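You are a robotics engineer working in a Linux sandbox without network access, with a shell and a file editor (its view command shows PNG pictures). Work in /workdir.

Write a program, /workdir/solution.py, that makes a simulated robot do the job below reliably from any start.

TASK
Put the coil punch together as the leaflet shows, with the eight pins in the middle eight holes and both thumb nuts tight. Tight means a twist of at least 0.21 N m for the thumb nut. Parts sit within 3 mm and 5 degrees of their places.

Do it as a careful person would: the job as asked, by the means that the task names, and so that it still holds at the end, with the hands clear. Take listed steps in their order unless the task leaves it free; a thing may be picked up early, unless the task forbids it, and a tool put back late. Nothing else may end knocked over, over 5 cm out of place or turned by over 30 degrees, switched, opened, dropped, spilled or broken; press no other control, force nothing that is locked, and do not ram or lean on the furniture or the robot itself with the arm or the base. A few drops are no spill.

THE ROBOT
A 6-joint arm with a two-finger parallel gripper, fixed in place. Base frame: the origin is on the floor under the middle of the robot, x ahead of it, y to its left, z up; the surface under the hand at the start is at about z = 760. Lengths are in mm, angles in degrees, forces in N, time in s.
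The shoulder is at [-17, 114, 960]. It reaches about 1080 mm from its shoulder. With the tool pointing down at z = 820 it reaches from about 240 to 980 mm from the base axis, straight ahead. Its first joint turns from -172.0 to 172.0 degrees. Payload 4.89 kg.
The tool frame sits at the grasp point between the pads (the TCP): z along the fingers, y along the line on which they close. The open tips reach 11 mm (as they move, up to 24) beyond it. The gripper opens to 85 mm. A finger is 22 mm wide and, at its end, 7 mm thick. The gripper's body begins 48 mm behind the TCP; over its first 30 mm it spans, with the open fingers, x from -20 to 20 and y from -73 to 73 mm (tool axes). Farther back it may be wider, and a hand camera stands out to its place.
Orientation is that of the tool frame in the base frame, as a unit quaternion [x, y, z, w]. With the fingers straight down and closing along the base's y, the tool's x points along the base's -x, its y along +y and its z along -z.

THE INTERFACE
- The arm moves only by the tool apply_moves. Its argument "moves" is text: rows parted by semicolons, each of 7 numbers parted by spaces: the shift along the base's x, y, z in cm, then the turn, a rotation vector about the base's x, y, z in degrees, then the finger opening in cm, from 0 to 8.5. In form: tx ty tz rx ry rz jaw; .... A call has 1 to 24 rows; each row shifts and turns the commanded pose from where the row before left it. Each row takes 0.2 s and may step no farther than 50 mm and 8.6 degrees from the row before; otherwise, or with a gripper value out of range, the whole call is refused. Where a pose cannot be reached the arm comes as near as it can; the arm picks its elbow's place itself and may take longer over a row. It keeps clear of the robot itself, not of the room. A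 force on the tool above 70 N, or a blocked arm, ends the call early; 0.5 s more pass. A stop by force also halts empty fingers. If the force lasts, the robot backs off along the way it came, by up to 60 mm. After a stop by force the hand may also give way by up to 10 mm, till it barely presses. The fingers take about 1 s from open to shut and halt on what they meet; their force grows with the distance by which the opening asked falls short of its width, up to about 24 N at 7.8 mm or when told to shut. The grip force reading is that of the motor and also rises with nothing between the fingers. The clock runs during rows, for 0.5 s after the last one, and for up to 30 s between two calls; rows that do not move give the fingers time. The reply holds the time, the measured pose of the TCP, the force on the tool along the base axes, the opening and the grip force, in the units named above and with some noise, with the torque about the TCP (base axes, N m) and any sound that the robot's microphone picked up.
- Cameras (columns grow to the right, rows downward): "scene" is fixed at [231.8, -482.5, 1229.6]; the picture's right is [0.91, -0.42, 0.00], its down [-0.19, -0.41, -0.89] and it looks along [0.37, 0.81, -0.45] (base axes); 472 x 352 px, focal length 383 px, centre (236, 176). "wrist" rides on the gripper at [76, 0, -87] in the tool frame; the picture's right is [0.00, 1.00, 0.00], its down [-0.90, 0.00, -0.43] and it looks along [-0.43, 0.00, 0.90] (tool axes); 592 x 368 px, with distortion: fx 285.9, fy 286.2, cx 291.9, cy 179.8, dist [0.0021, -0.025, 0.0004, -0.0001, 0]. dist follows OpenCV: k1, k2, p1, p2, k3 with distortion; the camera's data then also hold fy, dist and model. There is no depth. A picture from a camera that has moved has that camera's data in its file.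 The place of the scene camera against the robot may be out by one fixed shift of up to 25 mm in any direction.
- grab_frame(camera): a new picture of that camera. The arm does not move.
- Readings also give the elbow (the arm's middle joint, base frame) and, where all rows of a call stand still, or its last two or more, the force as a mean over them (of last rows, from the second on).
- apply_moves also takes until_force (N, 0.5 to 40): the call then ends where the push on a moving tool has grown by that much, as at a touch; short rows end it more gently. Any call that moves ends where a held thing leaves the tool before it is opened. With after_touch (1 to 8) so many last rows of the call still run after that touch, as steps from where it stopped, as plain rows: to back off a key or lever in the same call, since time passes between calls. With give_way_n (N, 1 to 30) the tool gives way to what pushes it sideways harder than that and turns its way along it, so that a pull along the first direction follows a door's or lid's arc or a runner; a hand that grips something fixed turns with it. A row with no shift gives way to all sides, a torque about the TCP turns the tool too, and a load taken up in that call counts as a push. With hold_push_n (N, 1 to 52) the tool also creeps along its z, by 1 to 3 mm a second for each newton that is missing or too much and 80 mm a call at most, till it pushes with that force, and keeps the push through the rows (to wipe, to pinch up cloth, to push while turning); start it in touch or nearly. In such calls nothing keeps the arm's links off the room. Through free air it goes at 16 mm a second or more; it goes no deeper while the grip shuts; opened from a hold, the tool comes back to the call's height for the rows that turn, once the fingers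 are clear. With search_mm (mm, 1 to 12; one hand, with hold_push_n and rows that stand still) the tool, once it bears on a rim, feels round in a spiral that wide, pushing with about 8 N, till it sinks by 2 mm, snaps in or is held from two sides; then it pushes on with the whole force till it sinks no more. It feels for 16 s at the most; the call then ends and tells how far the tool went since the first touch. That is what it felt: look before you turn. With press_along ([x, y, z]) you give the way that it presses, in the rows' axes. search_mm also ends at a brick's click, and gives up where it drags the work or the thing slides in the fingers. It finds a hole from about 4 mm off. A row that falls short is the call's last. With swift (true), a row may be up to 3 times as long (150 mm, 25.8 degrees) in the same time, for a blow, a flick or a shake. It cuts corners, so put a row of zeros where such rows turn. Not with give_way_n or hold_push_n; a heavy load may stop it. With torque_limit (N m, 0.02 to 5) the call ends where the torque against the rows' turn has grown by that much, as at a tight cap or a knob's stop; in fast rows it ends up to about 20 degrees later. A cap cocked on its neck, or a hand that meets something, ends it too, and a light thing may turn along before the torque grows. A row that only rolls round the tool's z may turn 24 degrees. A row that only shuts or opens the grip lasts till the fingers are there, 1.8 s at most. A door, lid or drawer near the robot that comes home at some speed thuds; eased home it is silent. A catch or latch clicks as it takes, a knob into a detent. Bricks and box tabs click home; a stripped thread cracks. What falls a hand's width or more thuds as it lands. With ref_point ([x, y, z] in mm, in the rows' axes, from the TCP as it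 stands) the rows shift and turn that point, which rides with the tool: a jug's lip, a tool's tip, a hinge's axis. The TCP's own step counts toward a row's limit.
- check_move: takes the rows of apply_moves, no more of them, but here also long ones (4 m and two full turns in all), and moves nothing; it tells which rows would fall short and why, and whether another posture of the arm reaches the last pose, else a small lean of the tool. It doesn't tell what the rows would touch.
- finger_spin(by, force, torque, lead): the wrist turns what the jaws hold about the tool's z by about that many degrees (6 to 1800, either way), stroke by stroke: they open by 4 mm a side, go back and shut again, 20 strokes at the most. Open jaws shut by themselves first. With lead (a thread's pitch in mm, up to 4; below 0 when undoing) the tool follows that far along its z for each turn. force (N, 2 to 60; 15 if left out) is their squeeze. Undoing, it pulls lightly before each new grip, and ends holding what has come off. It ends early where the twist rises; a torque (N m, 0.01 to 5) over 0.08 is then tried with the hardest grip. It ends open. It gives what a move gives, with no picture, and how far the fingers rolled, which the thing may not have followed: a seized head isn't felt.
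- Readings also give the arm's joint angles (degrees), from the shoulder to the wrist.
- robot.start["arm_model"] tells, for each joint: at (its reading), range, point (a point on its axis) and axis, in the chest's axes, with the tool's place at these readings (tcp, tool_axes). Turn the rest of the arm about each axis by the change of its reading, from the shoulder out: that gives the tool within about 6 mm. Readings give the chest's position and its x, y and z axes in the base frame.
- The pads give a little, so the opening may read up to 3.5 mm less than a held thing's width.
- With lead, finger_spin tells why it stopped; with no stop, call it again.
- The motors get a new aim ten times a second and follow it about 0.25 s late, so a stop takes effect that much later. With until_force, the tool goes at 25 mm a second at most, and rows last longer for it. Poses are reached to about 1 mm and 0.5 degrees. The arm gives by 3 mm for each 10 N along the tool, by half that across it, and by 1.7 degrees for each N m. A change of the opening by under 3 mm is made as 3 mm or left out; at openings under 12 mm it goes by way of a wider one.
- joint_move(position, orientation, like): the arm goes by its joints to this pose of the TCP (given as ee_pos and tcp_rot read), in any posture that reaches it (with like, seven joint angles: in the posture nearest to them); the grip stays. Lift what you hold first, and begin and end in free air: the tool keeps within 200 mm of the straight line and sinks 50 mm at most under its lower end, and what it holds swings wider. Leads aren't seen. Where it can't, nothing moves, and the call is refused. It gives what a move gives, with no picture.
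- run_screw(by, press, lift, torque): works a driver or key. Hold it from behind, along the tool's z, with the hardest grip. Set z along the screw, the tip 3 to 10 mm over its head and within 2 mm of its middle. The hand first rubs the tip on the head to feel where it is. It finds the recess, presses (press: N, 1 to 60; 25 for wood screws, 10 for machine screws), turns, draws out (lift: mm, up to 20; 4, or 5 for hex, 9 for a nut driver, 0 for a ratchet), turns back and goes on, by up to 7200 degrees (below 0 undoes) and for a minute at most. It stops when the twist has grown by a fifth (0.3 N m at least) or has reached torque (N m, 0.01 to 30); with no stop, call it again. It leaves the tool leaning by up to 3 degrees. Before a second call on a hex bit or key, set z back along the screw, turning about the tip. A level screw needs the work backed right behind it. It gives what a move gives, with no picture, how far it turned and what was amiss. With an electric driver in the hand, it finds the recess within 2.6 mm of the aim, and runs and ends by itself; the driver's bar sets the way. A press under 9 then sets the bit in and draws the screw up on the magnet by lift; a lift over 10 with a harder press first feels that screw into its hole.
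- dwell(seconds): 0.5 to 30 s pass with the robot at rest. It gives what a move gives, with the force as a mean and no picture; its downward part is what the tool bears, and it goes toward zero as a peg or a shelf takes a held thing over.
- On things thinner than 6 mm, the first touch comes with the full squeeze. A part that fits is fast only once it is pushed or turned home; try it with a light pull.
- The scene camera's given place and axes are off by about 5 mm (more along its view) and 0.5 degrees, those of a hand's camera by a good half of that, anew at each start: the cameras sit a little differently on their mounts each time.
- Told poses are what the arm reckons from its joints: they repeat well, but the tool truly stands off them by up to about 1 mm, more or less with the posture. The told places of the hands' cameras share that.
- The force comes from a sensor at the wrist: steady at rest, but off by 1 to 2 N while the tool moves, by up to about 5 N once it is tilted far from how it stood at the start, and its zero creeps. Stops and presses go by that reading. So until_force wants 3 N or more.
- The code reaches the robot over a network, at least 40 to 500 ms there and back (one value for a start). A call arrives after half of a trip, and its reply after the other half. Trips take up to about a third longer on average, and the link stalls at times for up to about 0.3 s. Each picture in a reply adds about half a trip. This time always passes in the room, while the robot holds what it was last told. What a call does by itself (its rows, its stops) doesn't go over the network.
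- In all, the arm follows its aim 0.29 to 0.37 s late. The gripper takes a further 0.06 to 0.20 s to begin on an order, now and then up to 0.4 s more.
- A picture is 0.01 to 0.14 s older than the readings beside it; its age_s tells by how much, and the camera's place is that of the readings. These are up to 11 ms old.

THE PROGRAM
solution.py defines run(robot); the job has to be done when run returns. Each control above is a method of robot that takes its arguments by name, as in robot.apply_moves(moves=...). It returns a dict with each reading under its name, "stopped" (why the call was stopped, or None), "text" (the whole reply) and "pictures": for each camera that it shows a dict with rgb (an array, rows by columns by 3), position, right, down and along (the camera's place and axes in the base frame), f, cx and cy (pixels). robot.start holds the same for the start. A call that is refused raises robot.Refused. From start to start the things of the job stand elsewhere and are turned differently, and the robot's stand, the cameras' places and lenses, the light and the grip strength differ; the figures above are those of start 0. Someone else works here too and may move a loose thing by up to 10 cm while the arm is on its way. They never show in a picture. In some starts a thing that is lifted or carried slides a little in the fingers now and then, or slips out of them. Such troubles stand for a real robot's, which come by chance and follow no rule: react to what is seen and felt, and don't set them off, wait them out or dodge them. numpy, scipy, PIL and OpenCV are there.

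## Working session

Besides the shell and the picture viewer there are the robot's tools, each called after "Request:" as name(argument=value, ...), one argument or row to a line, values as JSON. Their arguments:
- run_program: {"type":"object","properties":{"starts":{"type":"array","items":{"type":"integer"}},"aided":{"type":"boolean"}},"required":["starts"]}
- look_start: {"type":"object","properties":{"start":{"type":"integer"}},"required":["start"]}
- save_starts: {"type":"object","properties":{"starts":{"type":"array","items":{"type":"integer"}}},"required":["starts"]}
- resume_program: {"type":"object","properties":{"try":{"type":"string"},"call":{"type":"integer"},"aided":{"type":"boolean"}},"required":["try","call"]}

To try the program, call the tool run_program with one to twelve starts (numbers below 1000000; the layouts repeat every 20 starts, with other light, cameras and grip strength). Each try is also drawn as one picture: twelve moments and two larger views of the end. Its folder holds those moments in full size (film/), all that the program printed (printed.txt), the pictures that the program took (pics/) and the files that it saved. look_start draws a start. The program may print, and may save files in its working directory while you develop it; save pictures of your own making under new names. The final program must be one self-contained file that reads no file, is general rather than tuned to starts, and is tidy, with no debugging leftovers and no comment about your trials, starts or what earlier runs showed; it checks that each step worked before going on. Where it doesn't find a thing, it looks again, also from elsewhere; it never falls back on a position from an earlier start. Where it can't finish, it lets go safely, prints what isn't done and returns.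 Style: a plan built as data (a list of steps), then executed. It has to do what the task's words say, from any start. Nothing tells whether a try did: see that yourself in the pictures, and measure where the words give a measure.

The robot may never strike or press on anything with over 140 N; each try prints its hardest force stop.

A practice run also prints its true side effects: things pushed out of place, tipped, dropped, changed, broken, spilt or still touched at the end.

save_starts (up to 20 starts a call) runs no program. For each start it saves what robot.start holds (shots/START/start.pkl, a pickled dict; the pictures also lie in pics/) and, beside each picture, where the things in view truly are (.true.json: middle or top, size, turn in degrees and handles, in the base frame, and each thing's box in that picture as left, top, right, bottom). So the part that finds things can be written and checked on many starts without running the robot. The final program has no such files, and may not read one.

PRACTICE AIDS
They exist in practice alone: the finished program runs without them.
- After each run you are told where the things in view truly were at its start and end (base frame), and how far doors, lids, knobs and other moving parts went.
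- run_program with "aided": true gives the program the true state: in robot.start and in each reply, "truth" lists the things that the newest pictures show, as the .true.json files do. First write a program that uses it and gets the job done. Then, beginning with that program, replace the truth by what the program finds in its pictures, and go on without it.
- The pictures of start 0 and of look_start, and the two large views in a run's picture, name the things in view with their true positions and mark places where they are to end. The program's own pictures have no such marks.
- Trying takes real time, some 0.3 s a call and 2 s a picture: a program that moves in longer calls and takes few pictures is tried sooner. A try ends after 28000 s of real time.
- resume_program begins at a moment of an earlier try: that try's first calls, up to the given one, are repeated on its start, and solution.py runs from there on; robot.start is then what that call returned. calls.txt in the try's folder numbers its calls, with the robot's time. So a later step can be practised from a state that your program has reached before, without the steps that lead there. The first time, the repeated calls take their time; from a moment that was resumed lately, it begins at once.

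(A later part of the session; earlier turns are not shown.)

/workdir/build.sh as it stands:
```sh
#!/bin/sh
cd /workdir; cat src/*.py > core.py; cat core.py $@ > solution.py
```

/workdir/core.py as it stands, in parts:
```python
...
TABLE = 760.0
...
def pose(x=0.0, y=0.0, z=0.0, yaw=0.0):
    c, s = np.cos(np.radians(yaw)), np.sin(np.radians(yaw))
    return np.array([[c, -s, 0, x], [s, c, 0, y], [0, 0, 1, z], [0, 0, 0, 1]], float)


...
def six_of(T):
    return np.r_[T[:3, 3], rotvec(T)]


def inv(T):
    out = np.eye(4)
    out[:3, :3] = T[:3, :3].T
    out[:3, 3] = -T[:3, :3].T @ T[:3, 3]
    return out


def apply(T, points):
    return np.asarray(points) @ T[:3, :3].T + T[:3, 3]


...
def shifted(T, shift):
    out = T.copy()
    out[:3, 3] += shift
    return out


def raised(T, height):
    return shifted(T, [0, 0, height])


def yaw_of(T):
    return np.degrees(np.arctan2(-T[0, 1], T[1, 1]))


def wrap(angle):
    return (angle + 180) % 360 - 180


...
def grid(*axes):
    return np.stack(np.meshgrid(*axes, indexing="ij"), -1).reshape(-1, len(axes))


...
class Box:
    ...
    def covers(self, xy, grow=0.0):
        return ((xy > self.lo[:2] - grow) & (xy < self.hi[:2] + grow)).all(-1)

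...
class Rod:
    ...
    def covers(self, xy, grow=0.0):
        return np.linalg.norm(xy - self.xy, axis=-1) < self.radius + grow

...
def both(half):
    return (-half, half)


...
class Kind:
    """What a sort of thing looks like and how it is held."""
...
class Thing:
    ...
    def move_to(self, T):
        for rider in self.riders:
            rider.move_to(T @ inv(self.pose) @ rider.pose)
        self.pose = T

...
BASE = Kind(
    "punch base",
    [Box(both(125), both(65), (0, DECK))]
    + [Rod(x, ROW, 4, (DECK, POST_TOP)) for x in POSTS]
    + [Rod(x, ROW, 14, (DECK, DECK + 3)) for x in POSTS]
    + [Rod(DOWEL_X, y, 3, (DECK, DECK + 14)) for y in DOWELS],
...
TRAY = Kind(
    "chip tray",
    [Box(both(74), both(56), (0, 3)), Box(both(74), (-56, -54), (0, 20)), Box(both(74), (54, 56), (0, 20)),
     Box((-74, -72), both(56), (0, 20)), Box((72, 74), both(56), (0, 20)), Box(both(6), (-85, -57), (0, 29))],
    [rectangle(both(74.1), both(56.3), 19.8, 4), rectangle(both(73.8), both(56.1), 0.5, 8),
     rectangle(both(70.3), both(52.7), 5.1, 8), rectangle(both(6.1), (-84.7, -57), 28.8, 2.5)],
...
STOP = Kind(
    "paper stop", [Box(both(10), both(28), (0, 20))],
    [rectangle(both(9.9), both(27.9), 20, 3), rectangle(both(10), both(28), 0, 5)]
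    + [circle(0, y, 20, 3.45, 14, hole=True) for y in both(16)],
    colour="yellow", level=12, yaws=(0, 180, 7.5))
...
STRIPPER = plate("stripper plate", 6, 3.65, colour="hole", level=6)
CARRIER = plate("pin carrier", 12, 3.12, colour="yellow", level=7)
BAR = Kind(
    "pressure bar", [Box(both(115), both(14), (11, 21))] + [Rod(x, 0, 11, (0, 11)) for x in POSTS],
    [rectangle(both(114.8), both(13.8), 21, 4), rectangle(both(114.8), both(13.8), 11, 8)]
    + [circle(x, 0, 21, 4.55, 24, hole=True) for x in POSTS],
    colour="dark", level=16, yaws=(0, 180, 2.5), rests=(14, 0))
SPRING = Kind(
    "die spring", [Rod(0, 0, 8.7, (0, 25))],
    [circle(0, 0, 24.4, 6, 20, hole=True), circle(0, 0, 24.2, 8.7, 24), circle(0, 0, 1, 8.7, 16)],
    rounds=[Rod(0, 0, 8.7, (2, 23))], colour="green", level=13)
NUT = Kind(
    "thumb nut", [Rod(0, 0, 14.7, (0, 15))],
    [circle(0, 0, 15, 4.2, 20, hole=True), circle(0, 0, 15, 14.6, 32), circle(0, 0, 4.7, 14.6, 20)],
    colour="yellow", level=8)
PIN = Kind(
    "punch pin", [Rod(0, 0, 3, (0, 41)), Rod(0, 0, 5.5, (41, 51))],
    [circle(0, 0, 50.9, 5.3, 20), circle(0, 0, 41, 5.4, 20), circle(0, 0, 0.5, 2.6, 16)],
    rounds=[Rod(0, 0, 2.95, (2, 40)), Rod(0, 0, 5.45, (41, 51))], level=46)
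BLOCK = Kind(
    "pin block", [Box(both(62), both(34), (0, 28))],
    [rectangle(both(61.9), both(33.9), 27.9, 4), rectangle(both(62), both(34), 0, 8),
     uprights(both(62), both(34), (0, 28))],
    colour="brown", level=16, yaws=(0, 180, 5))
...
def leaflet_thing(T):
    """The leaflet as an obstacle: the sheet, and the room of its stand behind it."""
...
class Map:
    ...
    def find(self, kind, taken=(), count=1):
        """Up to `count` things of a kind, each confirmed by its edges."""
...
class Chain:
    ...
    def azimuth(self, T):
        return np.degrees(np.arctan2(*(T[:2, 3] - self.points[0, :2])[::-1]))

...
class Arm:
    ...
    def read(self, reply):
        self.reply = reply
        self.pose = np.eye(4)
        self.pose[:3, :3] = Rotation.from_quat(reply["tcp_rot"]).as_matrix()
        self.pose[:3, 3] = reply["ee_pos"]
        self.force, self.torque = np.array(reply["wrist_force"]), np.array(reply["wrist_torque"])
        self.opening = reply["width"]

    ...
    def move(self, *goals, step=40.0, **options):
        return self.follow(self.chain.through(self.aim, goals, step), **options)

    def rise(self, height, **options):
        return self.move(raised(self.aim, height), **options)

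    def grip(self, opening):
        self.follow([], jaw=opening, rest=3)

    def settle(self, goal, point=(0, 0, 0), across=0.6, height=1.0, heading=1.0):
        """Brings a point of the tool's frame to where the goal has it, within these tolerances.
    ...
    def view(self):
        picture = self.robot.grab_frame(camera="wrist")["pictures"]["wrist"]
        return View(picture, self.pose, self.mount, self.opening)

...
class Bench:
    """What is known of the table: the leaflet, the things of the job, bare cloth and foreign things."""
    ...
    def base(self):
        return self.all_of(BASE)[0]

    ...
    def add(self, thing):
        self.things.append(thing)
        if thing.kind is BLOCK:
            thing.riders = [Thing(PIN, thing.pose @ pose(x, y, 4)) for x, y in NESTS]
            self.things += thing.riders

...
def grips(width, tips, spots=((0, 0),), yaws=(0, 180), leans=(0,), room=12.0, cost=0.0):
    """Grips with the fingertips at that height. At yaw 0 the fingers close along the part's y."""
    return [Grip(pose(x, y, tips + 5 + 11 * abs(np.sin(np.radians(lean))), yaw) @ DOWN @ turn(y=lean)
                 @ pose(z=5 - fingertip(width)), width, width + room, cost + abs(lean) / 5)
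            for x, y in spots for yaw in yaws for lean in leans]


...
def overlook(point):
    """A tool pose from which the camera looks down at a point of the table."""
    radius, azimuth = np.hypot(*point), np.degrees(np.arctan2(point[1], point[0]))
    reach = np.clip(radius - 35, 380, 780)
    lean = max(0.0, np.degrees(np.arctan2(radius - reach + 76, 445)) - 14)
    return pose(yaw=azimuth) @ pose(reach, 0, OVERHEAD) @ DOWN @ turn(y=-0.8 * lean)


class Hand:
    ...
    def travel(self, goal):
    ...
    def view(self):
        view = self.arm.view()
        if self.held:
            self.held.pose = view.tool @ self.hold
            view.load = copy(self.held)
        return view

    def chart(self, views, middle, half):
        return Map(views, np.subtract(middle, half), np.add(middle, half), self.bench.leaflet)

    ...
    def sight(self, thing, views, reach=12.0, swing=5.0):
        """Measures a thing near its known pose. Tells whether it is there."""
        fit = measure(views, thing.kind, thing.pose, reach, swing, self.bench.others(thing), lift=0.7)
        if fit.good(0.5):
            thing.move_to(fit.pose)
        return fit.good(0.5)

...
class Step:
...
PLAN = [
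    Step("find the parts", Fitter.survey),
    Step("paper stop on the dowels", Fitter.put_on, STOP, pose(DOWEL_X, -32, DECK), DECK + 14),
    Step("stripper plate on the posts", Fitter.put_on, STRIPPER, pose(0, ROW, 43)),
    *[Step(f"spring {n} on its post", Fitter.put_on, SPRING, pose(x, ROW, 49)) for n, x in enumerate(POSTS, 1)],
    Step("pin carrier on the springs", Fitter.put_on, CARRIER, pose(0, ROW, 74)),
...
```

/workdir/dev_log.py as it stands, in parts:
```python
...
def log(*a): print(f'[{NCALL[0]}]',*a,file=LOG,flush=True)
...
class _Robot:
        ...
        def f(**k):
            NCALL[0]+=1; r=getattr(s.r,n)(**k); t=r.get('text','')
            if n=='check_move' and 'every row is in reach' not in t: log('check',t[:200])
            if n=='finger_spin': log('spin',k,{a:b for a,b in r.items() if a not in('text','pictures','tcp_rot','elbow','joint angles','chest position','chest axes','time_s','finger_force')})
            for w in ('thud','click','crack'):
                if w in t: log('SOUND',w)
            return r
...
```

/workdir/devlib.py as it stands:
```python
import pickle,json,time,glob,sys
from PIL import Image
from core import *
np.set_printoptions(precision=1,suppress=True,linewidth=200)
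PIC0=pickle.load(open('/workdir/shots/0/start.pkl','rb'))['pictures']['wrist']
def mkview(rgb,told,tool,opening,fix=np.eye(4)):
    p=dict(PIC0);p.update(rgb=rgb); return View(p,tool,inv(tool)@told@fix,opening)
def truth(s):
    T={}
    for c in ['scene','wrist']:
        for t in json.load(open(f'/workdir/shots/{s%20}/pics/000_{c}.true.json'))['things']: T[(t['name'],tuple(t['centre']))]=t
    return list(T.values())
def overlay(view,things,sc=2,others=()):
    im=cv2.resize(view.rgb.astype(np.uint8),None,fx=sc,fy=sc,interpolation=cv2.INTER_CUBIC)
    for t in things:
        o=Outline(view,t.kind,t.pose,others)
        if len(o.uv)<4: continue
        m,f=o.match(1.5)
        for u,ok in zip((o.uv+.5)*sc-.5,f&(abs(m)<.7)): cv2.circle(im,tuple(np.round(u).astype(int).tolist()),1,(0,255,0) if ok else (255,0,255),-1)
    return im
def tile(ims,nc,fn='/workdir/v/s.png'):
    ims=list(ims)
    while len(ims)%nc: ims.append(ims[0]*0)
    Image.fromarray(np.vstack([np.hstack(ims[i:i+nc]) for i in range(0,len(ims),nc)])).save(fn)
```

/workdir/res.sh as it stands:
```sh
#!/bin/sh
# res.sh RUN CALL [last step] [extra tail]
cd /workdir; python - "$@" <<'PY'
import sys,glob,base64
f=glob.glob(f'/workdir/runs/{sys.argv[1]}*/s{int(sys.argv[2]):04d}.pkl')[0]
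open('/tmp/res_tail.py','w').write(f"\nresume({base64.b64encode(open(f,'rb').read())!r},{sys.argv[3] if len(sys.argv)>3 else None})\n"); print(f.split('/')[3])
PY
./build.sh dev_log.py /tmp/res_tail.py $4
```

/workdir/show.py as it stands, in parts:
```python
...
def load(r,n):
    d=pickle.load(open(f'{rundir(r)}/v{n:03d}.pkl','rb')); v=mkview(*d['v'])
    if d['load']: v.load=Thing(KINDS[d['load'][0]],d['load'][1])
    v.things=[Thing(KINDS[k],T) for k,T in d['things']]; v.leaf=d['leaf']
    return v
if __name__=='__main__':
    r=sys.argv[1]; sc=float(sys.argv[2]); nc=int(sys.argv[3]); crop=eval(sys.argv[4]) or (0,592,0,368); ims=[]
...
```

View /workdir/v/s.png

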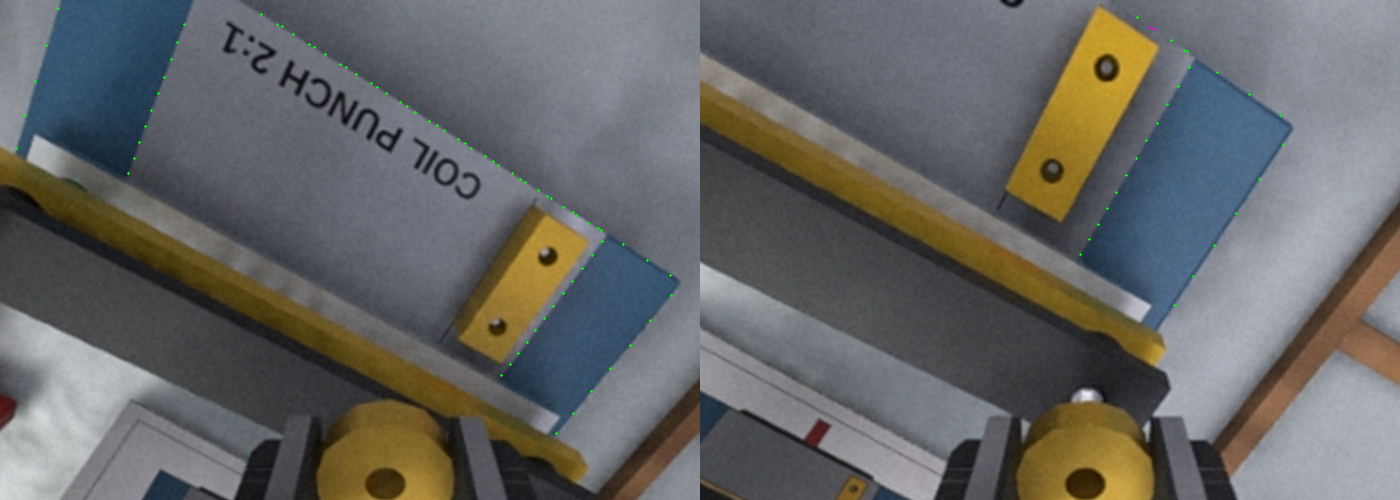

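```bash
cd /workdir && cat > /tmp/x.py <<'EOF'
def _exp(f,s):
    a=f.arm; r=a.robot; A=a.aim.copy(); post=apply(f.bench.base.pose,[-98,25,125])
    z=lambda:round((a.pose@f.hold)[2,3]-TABLE,1)
    a.move(raised(A@pose(-26,0),8),rest=1); f.view()
    N=f.hold.copy(); G=a.pose@N; G[:3,3]=post+[-0.7,-0.4,3]
    a.settle(G@inv(N),N[:3,3],0.2); a.rise(-22,step=1.5,until_force=4); log('X nut z',z()); f.view()
    for i in range(6):
        rep=r.finger_spin(by=720 if i else 360,force=15,torque=0.3,lead=1.25); a.read(rep); a.aim=a.pose; a.jaw=a.opening
        log('X nut z',z(),'yaw',yaw_of(a.pose).round(),'t',rep['time_s'],a.pose[:2,3]); f.view()
        if rep['stopped']: break
PLAN[:]=[Step('x',_exp)]
EOF
./res.sh 021 460 None /tmp/x.py
```

```text
021_start15
```

Request:
resume_program(
  try="021_start15",
  call=460,
)

```text
start 15: the program ran to its end; ended at 901 s after 19 calls; force stops 0; side effects: none; picture: runs/025_start15/film.png
truly, at the start (base frame, mm): punch base middle [738.0, 215.0, 823.0], turned -91.0 degrees; chip tray middle [905.0, 34.0, 775.0], turned -177.0 degrees; paper stop middle [612.0, -22.0, 770.0], turned -5.0 degrees; stripper plate middle [663.0, 511.0, 777.0], turned -90.0 degrees; pin carrier middle [728.0, 511.0, 780.0], turned -90.0 degrees; pressure bar middle [510.0, 529.0, 770.0], turned 108.0 degrees; punch pin middle [687.0, 10.0, 790.0], turned -78.0 degrees; punch pin middle [693.0, -19.0, 790.0], turned -78.0 degrees; punch pin middle [699.0, -49.0, 790.0], turned -78.0 degrees; punch pin middle [705.0, -78.0, 790.0], turned -78.0 degrees; punch pin middle [722.0, 17.0, 790.0], turned -78.0 degrees; punch pin middle [728.0, -12.0, 790.0], turned -78.0 degrees; punch pin middle [734.0, -41.0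, 790.0], turned -78.0 degrees; punch pin middle [741.0, -71.0, 790.0], turned -78.0 degrees; die spring middle [467.0, -25.0, 772.0], turned -23.0 degrees; die spring middle [613.0, 333.0, 772.0], turned 9.0 degrees
truly, at the end (base frame, mm): punch base middle [738.0, 215.0, 823.0], turned -91.0 degrees; chip tray middle [905.0, 34.0, 775.0], turned -177.0 degrees; paper stop middle [708.0, 278.0, 810.0], turned 89.0 degrees; stripper plate middle [763.0, 214.0, 806.0], turned -91.0 degrees; pin carrier middle [764.0, 215.0, 840.0], turned -91.0 degrees; pressure bar middle [763.0, 215.0, 856.0], turned 89.0 degrees; die spring middle [761.0, 117.0, 821.0], turned -15.0 degrees; thumb nut middle [765.0, 312.0, 874.0], turned -90.0 degrees; thumb nut middle [513.0, -180.0, 767.0], turned 131.0 degrees; leaflet middle [980.0, 355.0, 893.0], turned -96.0 degrees; bar rest middle [728.0, 511.0, 767.0], turned -90.0 degrees; pin block middle [714.0, -30.0, 774.0], turned -78.0 degrees
```

```bash
cd /workdir && ./lg 025 | grep -v spin;  grep -a spin runs/025*/log.txt | cut -d'}' -f2-
```

```text
[469] settle [0.16 -0.02 -0.13] [0. 0. 0.11]
[470] move 15 {4} STOP row 10: F z 141.1 F [0.1 -0.4 0.9] M [0.1 0.02 0.01] w 30.0
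[470] X nut z 114.6
[472] X nut z 113.4 yaw 29.0 t 754.3 [764.9 311.9]
[474] X nut z 111.0 yaw 29.0 t 808.9 [765.3 312.3]
[476] X nut z 108.5 yaw 29.0 t 862.7 [764.8 312.4]
[478] X nut z 107.2 yaw 24.0 t 900.7 [765.2 312.3]
[479] END
 {'stopped': None, 'ee_pos': [764.9, 311.9, 899.9], 'wrist_force': [-0.8, -0.4, 0.4], 'mean force': [-0.71, -0.18, 0.32], 'wrist_torque': [0.05, -0.13, 0.01], 'width': 44.9, 'fingers rolled': 360.0, 'strokes': 4}
 {'stopped': None, 'ee_pos': [765.3, 312.3, 897.5], 'wrist_force': [-0.1, -0.9, 0.0], 'mean force': [-0.36, -1.01, -0.28], 'wrist_torque': [0.12, -0.02, -0.02], 'width': 44.9, 'fingers rolled': 720.0, 'strokes': 6}
 {'stopped': None, 'ee_pos': [764.8, 312.4, 895.0], 'wrist_force': [-0.2, -0.6, 0.7], 'mean force': [-0.18, -0.5, 0.56], 'wrist_torque': [0.07, -0.04, -0.03], 'width': 44.4, 'fingers rolled': 720.0, 'strokes': 6}
 {'stopped': 'the twist at the wrist rose to the torque asked for', 'ee_pos': [765.2, 312.3, 893.7], 'wrist_force': [-0.6, -0.5, -0.3], 'mean force': [-0.24, -0.58, -0.26], 'wrist_torque': [0.07, -0.07, 0.0], 'width': 43.9, 'fingers rolled': 351.0, 'strokes': 5}
```

```bash
cd /workdir && python - <<'EOF'
import pickle
d=pickle.load(open('layouts.pkl','rb')); print(type(d),len(d)); k=list(d)[0] if isinstance(d,dict) else 0; v=d[k]; print(type(v), [type(x) for x in v] if not isinstance(v,dict) else {a:type(b) for a,b in v.items()})
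EOF
cat t_find.py | head -40; python - <<'EOF'
import sys; sys.path.insert(0,'/workdir')
from devlib import *
for t in truth(3):
    if 'pin' not in t['name'] or 'block' in t['name'] or 'carrier' in t['name']: print(t['name'],t['centre'],t['size'],t['yaw'])
EOF
```

```text
<class 'dict'> 20
<class 'dict'> {'leaf': <class 'numpy.ndarray'>, 'things': <class 'list'>, 'bare': <class 'numpy.ndarray'>, 'foreign': <class 'numpy.ndarray'>}
from devlib import *
ims=[];out={}
for f in sorted(glob.glob('runs/00[79]*/survey.pkl'),key=lambda f:int(f.split('start')[1].split('/')[0])%20):
    s=int(f.split('start')[1].split('/')[0]); d=pickle.load(open(f,'rb')); views=[mkview(*x) for x in d['views']]
    t0=time.time()
    T,sc=find_leaflet(views,d['leaf'],(180,180),18,12,18); T,sc=find_leaflet(views,T,(16,16),4,5,10)
    leaf=leaflet_thing(T); t1=time.time()
    M=Map(views,(250,T[1,3]-850),(1200,T[1,3]+480),leaf)
    taken=[];tr=truth(s);line=''
    for k,n in ((BASE,1),(TRAY,1),(BLOCK,1),(CARRIER,1),(STRIPPER,1),(BAR,1),(STOP,1),(NUT,2),(SPRING,2)):
        th=M.find(k,taken,n); taken+=th
        if len(th)<n: line+=f' MISSING {k.name};'
        for t in th:
            c=[x for x in tr if x['name']==k.name]
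            if not c: continue
            c=min(c,key=lambda x:np.hypot(*(np.array(x['centre'][:2])-t.pose[:2,3])))
            p=apply(t.pose,[0,-15 if k is TRAY else 0,0])
            e=np.hypot(*(np.array(c['centre'][:2])-p[:2])); a=wrap(yaw_of(t.pose)-c['yaw']) if len(k.yaws)>1 else 0
            if k in(BAR,STOP): a=(a+90)%180-90
            if e>8 or abs(a)>2: line+=f' {k.name.split()[-1][:5]} {e:.0f}/{a:.0f}/{t.pose[2,3]-c["foot_top_z"][0]:.0f}'
    t2=time.time(); bare,foreign=M.floor(taken)
    print(s,T[:2,3]-d['leaf'][:2,3],round(sc,2),f'{t1-t0:.1f}s {t2-t1:.1f}s {time.time()-t2:.1f}s',line,flush=True)
    P=np.dstack([M.xy,np.full(M.xy.shape[:2],TABLE+14)])
    im=sum(w[...,None]*sample(v.rgb,v.project(P)) for v,w in zip(views,M.weights))/(sum(M.weights)[...,None]+1e-9)
    i=np.rint((foreign-M.low)/2).astype(int)
    for a in (0,1):
        for b in (0,1): im[np.minimum(i[:,0]+a,im.shape[0]-1),np.minimum(i[:,1]+b,im.shape[1]-1)]=(0,255,255)
    cor=Thing(Kind('c',[Box(both(75),(-183,-65),(0,1)),Box(both(30),(-215,-65),(0,1))],[]),taken[0].pose)
    for t in taken+[leaf,cor]:
        m=t.covers(M.xy); im[m&~ndimage.binary_erosion(m,iterations=2)]=(255,0,255) if t is not cor else (255,0,0)
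    ims.append(cv2.resize(im.astype(np.uint8)[::-1,::-1][:,:664],None,fx=.58,fy=.58,interpolation=cv2.INTER_AREA))
    out[s%20]=dict(leaf=T,things=[(t.kind.name,t.pose) for t in taken],bare=bare,foreign=foreign)
pickle.dump(out,open('layouts.pkl','wb'))
tile(ims,4)
punch base [583.0, 167.0, 823.0] [250.0, 130.0, 125.0] 166.0
chip tray [868.0, -67.0, 775.0] [149.0, 142.0, 30.0] -102.0
paper stop [372.0, 74.0, 770.0] [20.0, 56.0, 20.0] 176.0
stripper plate [537.0, 463.0, 777.0] [230.0, 34.0, 6.0] -124.0
pin carrier [591.0, 426.0, 780.0] [230.0, 34.0, 12.0] -124.0
pressure bar [775.0, 328.0, 770.0] [230.0, 28.0, 21.0] -91.0
die spring [670.0, 12.0, 772.0] [18.0, 18.0, 25.0] -37.0
die spring [758.0, 164.0, 772.0] [18.0, 18.0, 25.0] 26.0
```

```bash
cd /workdir && cat > plan.py <<'EOF'
from devlib import *
KINDS={k.name:k for k in (BASE,TRAY,STOP,STRIPPER,CARRIER,BAR,SPRING,NUT,PIN,BLOCK)}
COL=dict(zip(KINDS,[(40,110,170),(200,30,30),(220,180,0),(130,130,140),(220,180,0),(30,30,30),(0,160,0),(230,150,0),(255,255,255),(150,90,50)]))
def draw(bench,label='',extra=(),sc=3.0):
    y0=bench.leaflet.pose[1,3]
    xs=np.arange(1200,200,-sc); ys=np.arange(y0+450,y0-700,-sc); xy=grid(xs,ys).reshape(len(xs),len(ys),2)
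    im=np.full(xy.shape[:2]+(3,),90,np.uint8)
    for P,c in ((bench.bare,(225,225,225)),(bench.foreign,(200,0,200))):
        if len(P): im[cKDTree(P).query(xy,distance_upper_bound=3.2)[0]<4]=c
    im[bench.leaflet.covers(xy)]=(160,200,160)
    for t in bench.things: im[t.covers(xy)]=COL[t.kind.name]
    cor=Thing(Kind('c',[Box(both(75),(-183,-65),(0,1)),Box(both(15),(-215,-65),(0,1))],[]),bench.base.pose)
    for t in [cor,*extra]:
        m=t.covers(xy); im[m&~ndimage.binary_erosion(m)]=(255,0,0) if t is cor else (0,0,255)
    r=np.hypot(xy[...,0]+17,xy[...,1]-114); im[abs(r-975)<1.5]=(0,200,200)
    cv2.putText(im,str(label),(4,18),0,.6,(255,255,0),2); return im
def bench_of(s,L=pickle.load(open('/workdir/layouts.pkl','rb'))):
    d=L[s]; b=Bench(leaflet_thing(d['leaf'])); b.bare,b.foreign=d['bare'],d['foreign']
    for k,T in d['things']: b.add(Thing(KINDS[k],T))
    return b
if __name__=='__main__': tile([draw(bench_of(s),s,sc=3.6) for s in range(20)],5)
EOF
OMP_NUM_THREADS=1 python plan.py
```

```text
(no output)
```

View /workdir/v/s.png

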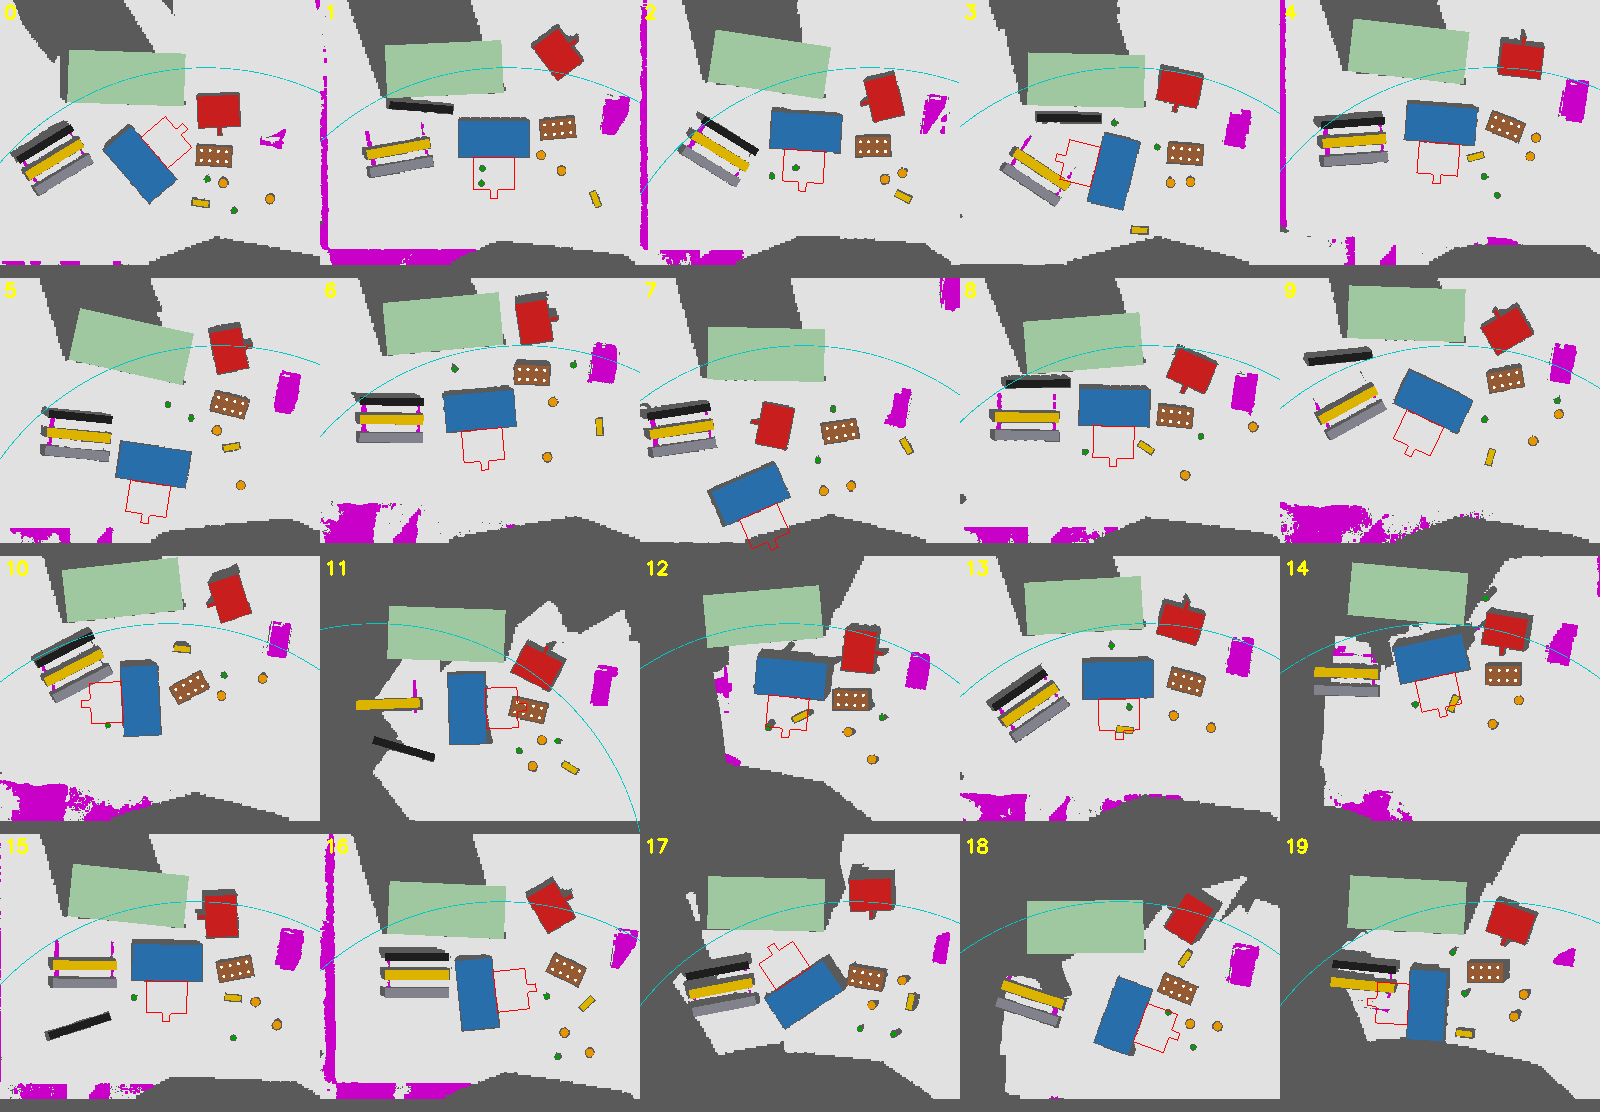

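```bash
cd /workdir && cat > /tmp/x.py <<'EOF'
def _exp(f,s):
    a=f.arm; base=f.bench.base
    for px,d in ((-98,(60,0)),(98,(0,-50)),(-98,(40,40)),(98,(-50,0))):
        P=apply(base.pose,[px,25,0]); g=grips(8,60,room=24)[0]
        T=pose(*P,f.chain.azimuth(base.pose))@g.tool
        f.travel(raised(T,80)); a.grip(g.opening); f.sight(base,[f.view()]); B0=base.pose
        P=apply(base.pose,[px,25,0]); T=pose(*P,f.chain.azimuth(base.pose))@g.tool
        a.move(raised(T,80)); a.move(T,step=10,until_force=6); a.grip(0)
        D=B0[:3,:2]@d
        for k in range(3): a.move(shifted(a.aim,D/3),step=4,until_force=35)
        a.grip(g.opening); a.rise(80); 
        r=np.array([px,25.]); rho=110; B=B0
        for k in range(30):
            rw=B[:2,:2]@r; v=D[:2]/30; w=(rw[0]*v[1]-rw[1]*v[0])/(rho**2+r@r)
            B=shifted(B@pose(*r)@pose(yaw=np.degrees(w))@pose(*-r),np.r_[v,0])
        base.move_to(B); f.travel(overlook(B[:2,3])); ok=f.sight(base,[f.view()],25,14)
        log('X',ok,'turn',wrap(yaw_of(base.pose)-yaw_of(B0)).round(1),'pred',wrap(yaw_of(B)-yaw_of(B0)).round(1),'post err',apply(base.pose,[px,25,0])-P-D)
PLAN[1:]=[Step('x',_exp)]
EOF
./build.sh dev_log.py /tmp/x.py
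```

```text
(no output)
```

Request:
run_program(
  starts=[5],
)

```text
start 5: the program ran to its end; ended at 162 s after 95 calls; force stops 0; side effects: none; picture: runs/026_start5/film.png
truly, at the start (base frame, mm): punch base middle [527.0, 352.0, 823.0], turned -99.0 degrees; chip tray middle [939.0, 66.0, 775.0], turned 11.0 degrees; paper stop middle [589.0, 71.0, 770.0], turned 10.0 degrees; stripper plate middle [569.0, 625.0, 777.0], turned -96.0 degrees; pin carrier middle [634.0, 619.0, 780.0], turned -96.0 degrees; pressure bar middle [699.0, 613.0, 784.0], turned -96.0 degrees; punch pin middle [735.0, 126.0, 790.0], turned -105.0 degrees; punch pin middle [728.0, 97.0, 790.0], turned -105.0 degrees; punch pin middle [720.0, 68.0, 790.0], turned -105.0 degrees; punch pin middle [713.0, 39.0, 790.0], turned -105.0 degrees; punch pin middle [770.0, 117.0, 790.0], turned -105.0 degrees; punch pin middle [763.0, 88.0, 790.0], turned -105.0 degrees; punch pin middle [755.0, 59.0, 790.0], turned -105.0 degrees; punch pin middle [747.0, 30.0, 790.0], turned -105.0 degrees; die spring middle [742.0, 300.0, 772.0], turned -96.0 degrees; die spring middle [694.0, 216.0, 772.0], turned -66.0 degrees
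truly, at the end (base frame, mm): punch base middle [546.0, 343.0, 823.0], turned -113.0 degrees; chip tray middle [939.0, 66.0, 775.0], turned 11.0 degrees; paper stop middle [589.0, 71.0, 770.0], turned 10.0 degrees; stripper plate middle [569.0, 625.0, 777.0], turned -96.0 degrees; pin carrier middle [634.0, 619.0, 780.0], turned -96.0 degrees; pressure bar middle [699.0, 613.0, 784.0], turned -96.0 degrees; punch pin middle [735.0, 126.0, 790.0], turned -105.0 degrees; punch pin middle [728.0, 97.0, 790.0], turned -105.0 degrees; punch pin middle [720.0, 68.0, 790.0], turned -105.0 degrees; punch pin middle [713.0, 39.0, 790.0], turned -105.0 degrees; punch pin middle [770.0, 117.0, 790.0], turned -105.0 degrees; punch pin middle [763.0, 88.0, 790.0], turned -105.0 degrees; punch pin middle [755.0, 59.0, 790.0], turned -105.0 degrees; punch pin middle [747.0, 30.0, 790.0], turned -105.0 degrees; die spring middle [742.0, 300.0, 772.0], turned -96.0 degrees; die spring middle [694.0, 216.0, 772.0], turned -66.0 degrees
```

```bash
cd /workdir; ./lg 026 | cut -c1-140
```

```text
[0] == 0 find the parts t=0 cpu=1
[3] leaflet [870. 460.] -103 0.55
[3] leaflet [865. 460.] -103 0.6
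[35] fit calibrate punch base [11] d [-0.59 -0.41 -1.63 -0.12 -0.02 -0.12] at [524.9 352.7 758.4] -98.96 sup 0.98/349
[35] fit calibrate punch base [12] d [-0.34 0.27 -1.78 -0.07 0.22 -0.03] at [527.1 354.9 758.2] -98.87 sup 0.97/355
[35] fit calibrate punch base [13] d [-0.58 0.6 -1.41 -0.06 0.24 -0.1] at [527.1 355.1 758.6] -98.94 sup 0.97/355
[35] fit calibrate punch base [14] d [0.28 1.02 -1.62 0.12 0.11 -0.12] at [529. 352.6 758.4] -98.96 sup 0.96/347
[35] calib [76.01 -0.48 -88.88] [-0.68 0.12 -1.91 0.11 -0.18 0.13] [527. 352.58 760.] -99.14
[39] fit measure punch base [15] d [-0.28 0.2 -0.25 -0. 0. -0.04] at [526.2 353. 759.8] -99.18 sup 0.99/209
[41] move 8 {6} OK z 84.5 F [0. 0.1 0.6] M [-0.02 0.01 0.] w 31.6
[43] move 5 {35} STOP None z 85.3 F [0.4 19.7 0.4] M [0.34 -0.07 0.09] w 8.1
[44] move 5 {35} STOP row 5: the held thing left the tool z 84.2 F [-0.1 0.2 0.4] M [-0.03 0.01 0.01] w 0.0
[45] move 5 {35} OK z 84.3 F [-0.1 0. 0.2] M [0.01 0. 0.] w 0.0
[50] fit measure punch base [16] d [0.57 -0.13 0.77 0. 0. 0.01] at [522.2 304. 760.5] -102.06 sup 0.55/331
[50] X True turn -2.9 pred -4.4 post err [10.24 8.13 0.77]
[54] fit measure punch base [17] d [0.87 0.23 0.53 -0. 0. -0.05] at [522.3 303.1 761.] -102.11 sup 0.43/200
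[56] move 8 {6} OK z 85.2 F [0. 0.2 0.8] M [-0.02 0.01 0.01] w 31.9
[58] move 5 {35} OK z 84.3 F [0.4 -0.4 0.3] M [0.06 0.08 0.] w 0.0
[59] move 5 {35} OK z 84.7 F [0.4 0. 0.2] M [0. 0.07 0.] w 0.0
[60] move 5 {35} OK z 84.9 F [0.2 -0.3 0.4] M [0.05 0.05 -0.01] w 0.0
[65] fit measure punch base [18] d [-0.02 2.25 -0.18 -0. 0. 0.92] at [523.9 317. 760.3] -102.11 sup 0.53/352
[65] X True turn -0.0 pred -12.8 post err [50.48 2.49 -0.18]
[69] fit measure punch base [19] d [-0.53 -0.2 -0.5 -0. 0. -0.09] at [526.5 330.1 759.8] -102.2 sup 0.66/223
[71] move 8 {6} OK z 84.6 F [-0.2 0.1 0.5] M [-0.01 -0.01 0.01] w 31.9
[73] move 5 {35} OK z 82.9 F [0.4 14.2 0.2] M [0.21 -0.17 0.11] w 8.1
[74] move 5 {35} STOP row 5: the held thing left the tool z 84.9 F [0. -0.5 -0.3] M [0.02 0.04 -0.01] w 0.0
[75] move 5 {35} OK z 85.3 F [0. 0. 0.7] M [-0.02 0.02 0.] w 0.0
[80] fit measure punch base [20] d [-2.75 -0.45 0.38 -0. 0. -0.81] at [544.1 323.2 760.2] -113.39 sup 0.98/316
[80] X True turn -11.2 pred -13.3 post err [3.69 30.21 0.38]
[84] fit measure punch base [21] d [-0.16 -0.16 -0. -0. 0. 0.03] at [544. 323.4 760.2] -113.36 sup 0.92/171
[86] move 8 {6} OK z 84.7 F [0.4 0.1 0.7] M [-0.02 0.07 0.02] w 31.9
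[88] move 5 {35} OK z 83.8 F [-4.9 -20.7 0.6] M [-0.28 0.06 0.07] w 8.1
[89] move 5 {35} OK z 82.9 F [-3.9 -20. 0.7] M [-0.31 0.12 0.16] w 8.1
[90] move 5 {35} STOP row 3: the held thing left the tool z 84.8 F [0. -0.2 0.4] M [0.03 0. 0.] w 0.0
[95] fit measure punch base [22] d [-0.95 0.02 -0.49 0. 0. -0.89] at [552. 354.4 759.7] -113.64 sup 0.61/355
[95] X True turn -0.3 pred 3.6 post err [-12.32 -14.86 -0.49]
[95] END
```

```bash
cd /workdir && cat > /tmp/x.py <<'EOF'
def _exp(f,s):
    a=f.arm; base=f.bench.base; rho=110
    for px,d in ((98,(0,-70)),(98,(0,-70)),(-98,(0,60)),(-98,(60,0)),(98,(30,40))):
        g=grips(8,57,room=24)[0]; D=base.pose[:3,:2]@d; yaw=np.degrees(np.arctan2(D[1],D[0]))+90; az=f.chain.azimuth(base.pose); yaw=az+(yaw-az+90)%180-90
        P=apply(base.pose,[px,25,0]); T=pose(*P,yaw)@g.tool
        f.travel(raised(T,80)); a.grip(g.opening); f.sight(base,[f.view()]); B0=base.pose
        P=apply(base.pose,[px,25,0]); T=pose(*P,yaw)@g.tool
        a.move(raised(T,80)); a.move(T,step=10,until_force=6); a.grip(0)
        for k in range(2): a.move(shifted(T,D*(k+1)/2),step=4,give_way_n=None) if 0 else a.move(shifted(T,D*(k+1)/2),step=4); log('X',a.force,a.torque,a.opening,six_of(inv(a.aim)@a.pose))
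        a.move(shifted(a.aim,-4*D/np.linalg.norm(D))); a.grip(g.opening); a.rise(80); 
        r=np.array([px,25.]); B=B0
        for k in range(30):
            rw=B[:2,:2]@r; v=D[:2]/30; w=(rw[0]*v[1]-rw[1]*v[0])/(rho**2+r@r)
            B=shifted(B@pose(*r)@pose(yaw=np.degrees(w))@pose(*-r),np.r_[v,0])
        base.move_to(B); f.travel(overlook(B[:2,3])); base.move_to(f.chart([f.view()],B[:2,3],280).find(BASE)[0].pose)
        log('X turn',wrap(yaw_of(base.pose)-yaw_of(B0)).round(1),'pred',wrap(yaw_of(B)-yaw_of(B0)).round(1),'post err',apply(base.pose,[px,25,0])-P-D,D)
PLAN[:]=[Step('x',_exp)]
EOF
./res.sh 026 35 None /tmp/x.py
```

```text
Traceback (most recent call last):
  File "<stdin>", line 2, in <module>
IndexError: list index out of range
```

Request:
resume_program(
  try="026_start5",
  call=35,
)

```text
start 5: the program ran to its end; ended at 71 s after 2 calls; force stops 0; side effects: none; picture: runs/027_start5/film.png
truly, at the start (base frame, mm): punch base middle [527.0, 352.0, 823.0], turned -99.0 degrees; chip tray middle [939.0, 66.0, 775.0], turned 11.0 degrees; paper stop middle [589.0, 71.0, 770.0], turned 10.0 degrees; stripper plate middle [569.0, 625.0, 777.0], turned -96.0 degrees; pin carrier middle [634.0, 619.0, 780.0], turned -96.0 degrees; pressure bar middle [699.0, 613.0, 784.0], turned -96.0 degrees; punch pin middle [735.0, 126.0, 790.0], turned -105.0 degrees; punch pin middle [728.0, 97.0, 790.0], turned -105.0 degrees; punch pin middle [720.0, 68.0, 790.0], turned -105.0 degrees; punch pin middle [713.0, 39.0, 790.0], turned -105.0 degrees; punch pin middle [770.0, 117.0, 790.0], turned -105.0 degrees; punch pin middle [763.0, 88.0, 790.0], turned -105.0 degrees; punch pin middle [755.0, 59.0, 790.0], turned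 -105.0 degrees; punch pin middle [747.0, 30.0, 790.0], turned -105.0 degrees; die spring middle [742.0, 300.0, 772.0], turned -96.0 degrees; die spring middle [694.0, 216.0, 772.0], turned -66.0 degrees
truly, at the end (base frame, mm): punch base middle [527.0, 352.0, 823.0], turned -99.0 degrees; chip tray middle [939.0, 66.0, 775.0], turned 11.0 degrees; paper stop middle [589.0, 71.0, 770.0], turned 10.0 degrees; stripper plate middle [569.0, 625.0, 777.0], turned -96.0 degrees; pin carrier middle [634.0, 619.0, 780.0], turned -96.0 degrees; pressure bar middle [699.0, 613.0, 784.0], turned -96.0 degrees; punch pin middle [735.0, 126.0, 790.0], turned -105.0 degrees; punch pin middle [728.0, 97.0, 790.0], turned -105.0 degrees; punch pin middle [720.0, 68.0, 790.0], turned -105.0 degrees; punch pin middle [713.0, 39.0, 790.0], turned -105.0 degrees; punch pin middle [770.0, 117.0, 790.0], turned -105.0 degrees; punch pin middle [763.0, 88.0, 790.0], turned -105.0 degrees; punch pin middle [755.0, 59.0, 790.0], turned -105.0 degrees; punch pin middle [747.0, 30.0, 790.0], turned -105.0 degrees; die spring middle [742.0, 300.0, 772.0], turned -96.0 degrees; die spring middle [694.0, 216.0, 772.0], turned -66.0 degrees
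CRASH    ~~~~~~~~^^^^^^^^^^^^^^
  File "solution.py", line 1091, in travel
    self.check_hold()
    ~~~~~~~~~~~~~~~^^
  File "solution.py", line 1190, in check_hold
    raise Trouble(f"the {thing.kind.name} has slipped out of the fingers")
<run_path>.Trouble: the thumb nut has slipped out of the fingers
```

```bash
cd /workdir; ./lg 027 | cut -c1-140
```

```text
[462] move 10 {} STOP None z 256.9 F [0.2 0.1 0.3] M [-0.03 0.04 0.01] w 0.0
[462] TROUBLE the thumb nut has slipped out of the fingers
[462] Traceback (most recent call last):
 File "solution.py", line 1505, in run
 try: _run(_Robot(robot))
 ~~~~^^^^^^^^^^^^^^^
 File "solution.py", line 1433, in run
 step.action(fitter, step)
 ~~~~~~~~~~~^^^^^^^^^^^^^^
 File "solution.py", line 1516, in _exp
[f.view()]); B0=base.pose
 ~~~~~~~~^^^^^^^^^^^^^^
 File "solution.py", line 1091, in travel
 self.check_hold()
 ~~~~~~~~~~~~~~~^^
 File "solution.py", line 1190, in check_hold
 raise Trouble(f"the {thing.kind.name} has slipped out of the fingers")
<run_path>.Trouble: the thumb nut has slipped out of the fingers

[462] END
```

```bash
cd /workdir && sed -i 's/^PLAN\[:\]=/PLAN[1:]=/' /tmp/x.py && sed -i 's/^cd \/workdir; python/set -e; cd \/workdir; echo "raise SystemExit" > solution.py; python/' res.sh && ./build.sh dev_log.py /tmp/x.py
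```

```text
(no output)
```

Request:
run_program(
  starts=[5],
)

```text
start 5: the program ran to its end; ended at 199 s after 110 calls; force stops 0; side effects: none; picture: runs/028_start5/film.png
truly, at the start (base frame, mm): punch base middle [527.0, 352.0, 823.0], turned -99.0 degrees; chip tray middle [939.0, 66.0, 775.0], turned 11.0 degrees; paper stop middle [589.0, 71.0, 770.0], turned 10.0 degrees; stripper plate middle [569.0, 625.0, 777.0], turned -96.0 degrees; pin carrier middle [634.0, 619.0, 780.0], turned -96.0 degrees; pressure bar middle [699.0, 613.0, 784.0], turned -96.0 degrees; punch pin middle [735.0, 126.0, 790.0], turned -105.0 degrees; punch pin middle [728.0, 97.0, 790.0], turned -105.0 degrees; punch pin middle [720.0, 68.0, 790.0], turned -105.0 degrees; punch pin middle [713.0, 39.0, 790.0], turned -105.0 degrees; punch pin middle [770.0, 117.0, 790.0], turned -105.0 degrees; punch pin middle [763.0, 88.0, 790.0], turned -105.0 degrees; punch pin middle [755.0, 59.0, 790.0], turned -105.0 degrees; punch pin middle [747.0, 30.0, 790.0], turned -105.0 degrees; die spring middle [742.0, 300.0, 772.0], turned -96.0 degrees; die spring middle [694.0, 216.0, 772.0], turned -66.0 degrees
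truly, at the end (base frame, mm): punch base middle [421.0, 299.0, 823.0], turned -145.0 degrees; chip tray middle [939.0, 66.0, 775.0], turned 11.0 degrees; paper stop middle [589.0, 71.0, 770.0], turned 10.0 degrees; stripper plate middle [569.0, 625.0, 777.0], turned -96.0 degrees; pin carrier middle [634.0, 619.0, 780.0], turned -96.0 degrees; pressure bar middle [699.0, 613.0, 784.0], turned -96.0 degrees; punch pin middle [735.0, 126.0, 790.0], turned -105.0 degrees; punch pin middle [728.0, 97.0, 790.0], turned -105.0 degrees; punch pin middle [720.0, 68.0, 790.0], turned -105.0 degrees; punch pin middle [713.0, 39.0, 790.0], turned -105.0 degrees; punch pin middle [770.0, 117.0, 790.0], turned -105.0 degrees; punch pin middle [763.0, 88.0, 790.0], turned -105.0 degrees; punch pin middle [755.0, 59.0, 790.0], turned -105.0 degrees; punch pin middle [747.0, 30.0, 790.0], turned -105.0 degrees; die spring middle [742.0, 300.0, 772.0], turned -96.0 degrees; die spring middle [694.0, 216.0, 772.0], turned -66.0 degrees
```

```bash
cd /workdir; ./lg 028 | grep -v 'fit calib' | cut -c1-140
```

```text
[0] == 0 find the parts t=0 cpu=1
[3] leaflet [870. 460.] -103 0.55
[3] leaflet [865. 460.] -103 0.6
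[35] calib [76.89 -0.11 -88.61] [-0.31 -0.79 -2.05 -0.03 -0.21 -0.1] [526.98 352.53 760.] -98.9
[39] fit measure punch base [15] d [0.22 0.24 0.31 0. 0. -0.06] at [527.2 352.3 760.3] -98.96 sup 0.96/249
[41] move 8 {6} OK z 81.8 F [0.2 0. 0.7] M [0.01 0.03 0.01] w 31.6
[43] X [6.1 -5.5 -2.8] [-0.11 -0.13 -0.01] 8.1 [1.83 -1.15 2.18 0.35 0.3 -0.3]
[44] X [4.1 -5.6 -4.] [-0.08 -0.02 -0.02] 8.1 [1.69 -1.51 3.58 0.19 0.31 -0.3]
[50] X turn -18.5 pred -18.0 post err [0.86 -4.19 -0.31] [-69.16 10.83 -0.]
[54] fit measure punch base [17] d [-0.1 -0.43 0.14 0. 0. 0.01] at [491.1 357. 760.1] -117.49 sup 0.96/247
[56] move 8 {6} OK z 82.5 F [0.2 -0.3 0.6] M [0.03 0.03 0.01] w 31.6
[58] X [4.3 -8.7 -3.5] [-0.13 0.02 -0.03] 8.1 [1.79 -2.55 2.32 0.41 0.65 -0.18]
[59] X [2.4 -6.4 -3.6] [-0.03 -0.01 -0.01] 8.1 [1.43 -2.3 3.72 0.15 0.63 -0.18]
[65] X turn -18.3 pred -18.0 post err [1.31 -4.25 -0.14] [-62.09 32.32 -0.]
[69] fit measure punch base [19] d [0.18 0.19 -0.21 0. 0. 0.02] at [458.6 372.6 759.8] -135.78 sup 0.95/177
[71] move 8 {6} OK z 81.1 F [-0.2 -0.3 0.8] M [0.05 -0.01 0.02] w 31.6
[73] X [-6.8 4.8 -0.9] [0.08 0.09 -0.01] 8.1 [0.2 2.77 3.66 -0.36 -0.02 -0.36]
[74] X [-9.3 2.7 -2.3] [0.06 0.08 -0.05] 8.1 [1.13 3.27 3.96 -0.45 0.19 -0.31]
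[80] X turn -16.0 pred -14.5 post err [-4.57 -0.84 0.21] [41.83 -43.01 0.]
[84] fit measure punch base [21] d [-0.41 -0.47 -0.22 -0. 0. 0.03] at [484.5 355. 759.8] -151.76 sup 0.90/312
[86] move 8 {6} OK z 80.9 F [0.2 -0.1 0.4] M [0.01 0.03 0.02] w 31.6
[88] X [15.6 4.8 0.7] [-0.05 0.17 0.01] 8.1 [2.26 -5.57 -0.24 0.63 0.16 -0.2]
[89] X [19. 6. 0.3] [0. 0.05 0.1] 8.1 [2.09 -6.49 -0.64 0.69 0.26 -0.3]
[95] X turn -4.8 pred -4.4 post err [9.84 -3.39 0.22] [-52.87 -28.36 -0.]
[99] fit measure punch base [23] d [0.54 -0.22 0.04 -0. 0. 0.05] at [439.2 331.5 760.] -156.49 sup 0.91/169
[101] move 8 {6} OK z 82.0 F [0.1 -0.2 0.7] M [0.02 0.04 0.01] w 31.6
[103] X [7.5 14.2 0.4] [0.13 0.02 0.] 8.1 [-2.09 3.32 0.02 -0.6 -0.16 -0.44]
[104] X [5.4 14.5 0.] [0.11 -0.09 0.04] 8.1 [-1.95 2.58 -0.08 -0.58 -0.05 -0.67]
[110] X turn 11.3 pred 7.4 post err [7.37 1.19 -0.04] [-11.6 -48.64 0.]
[110] END
```

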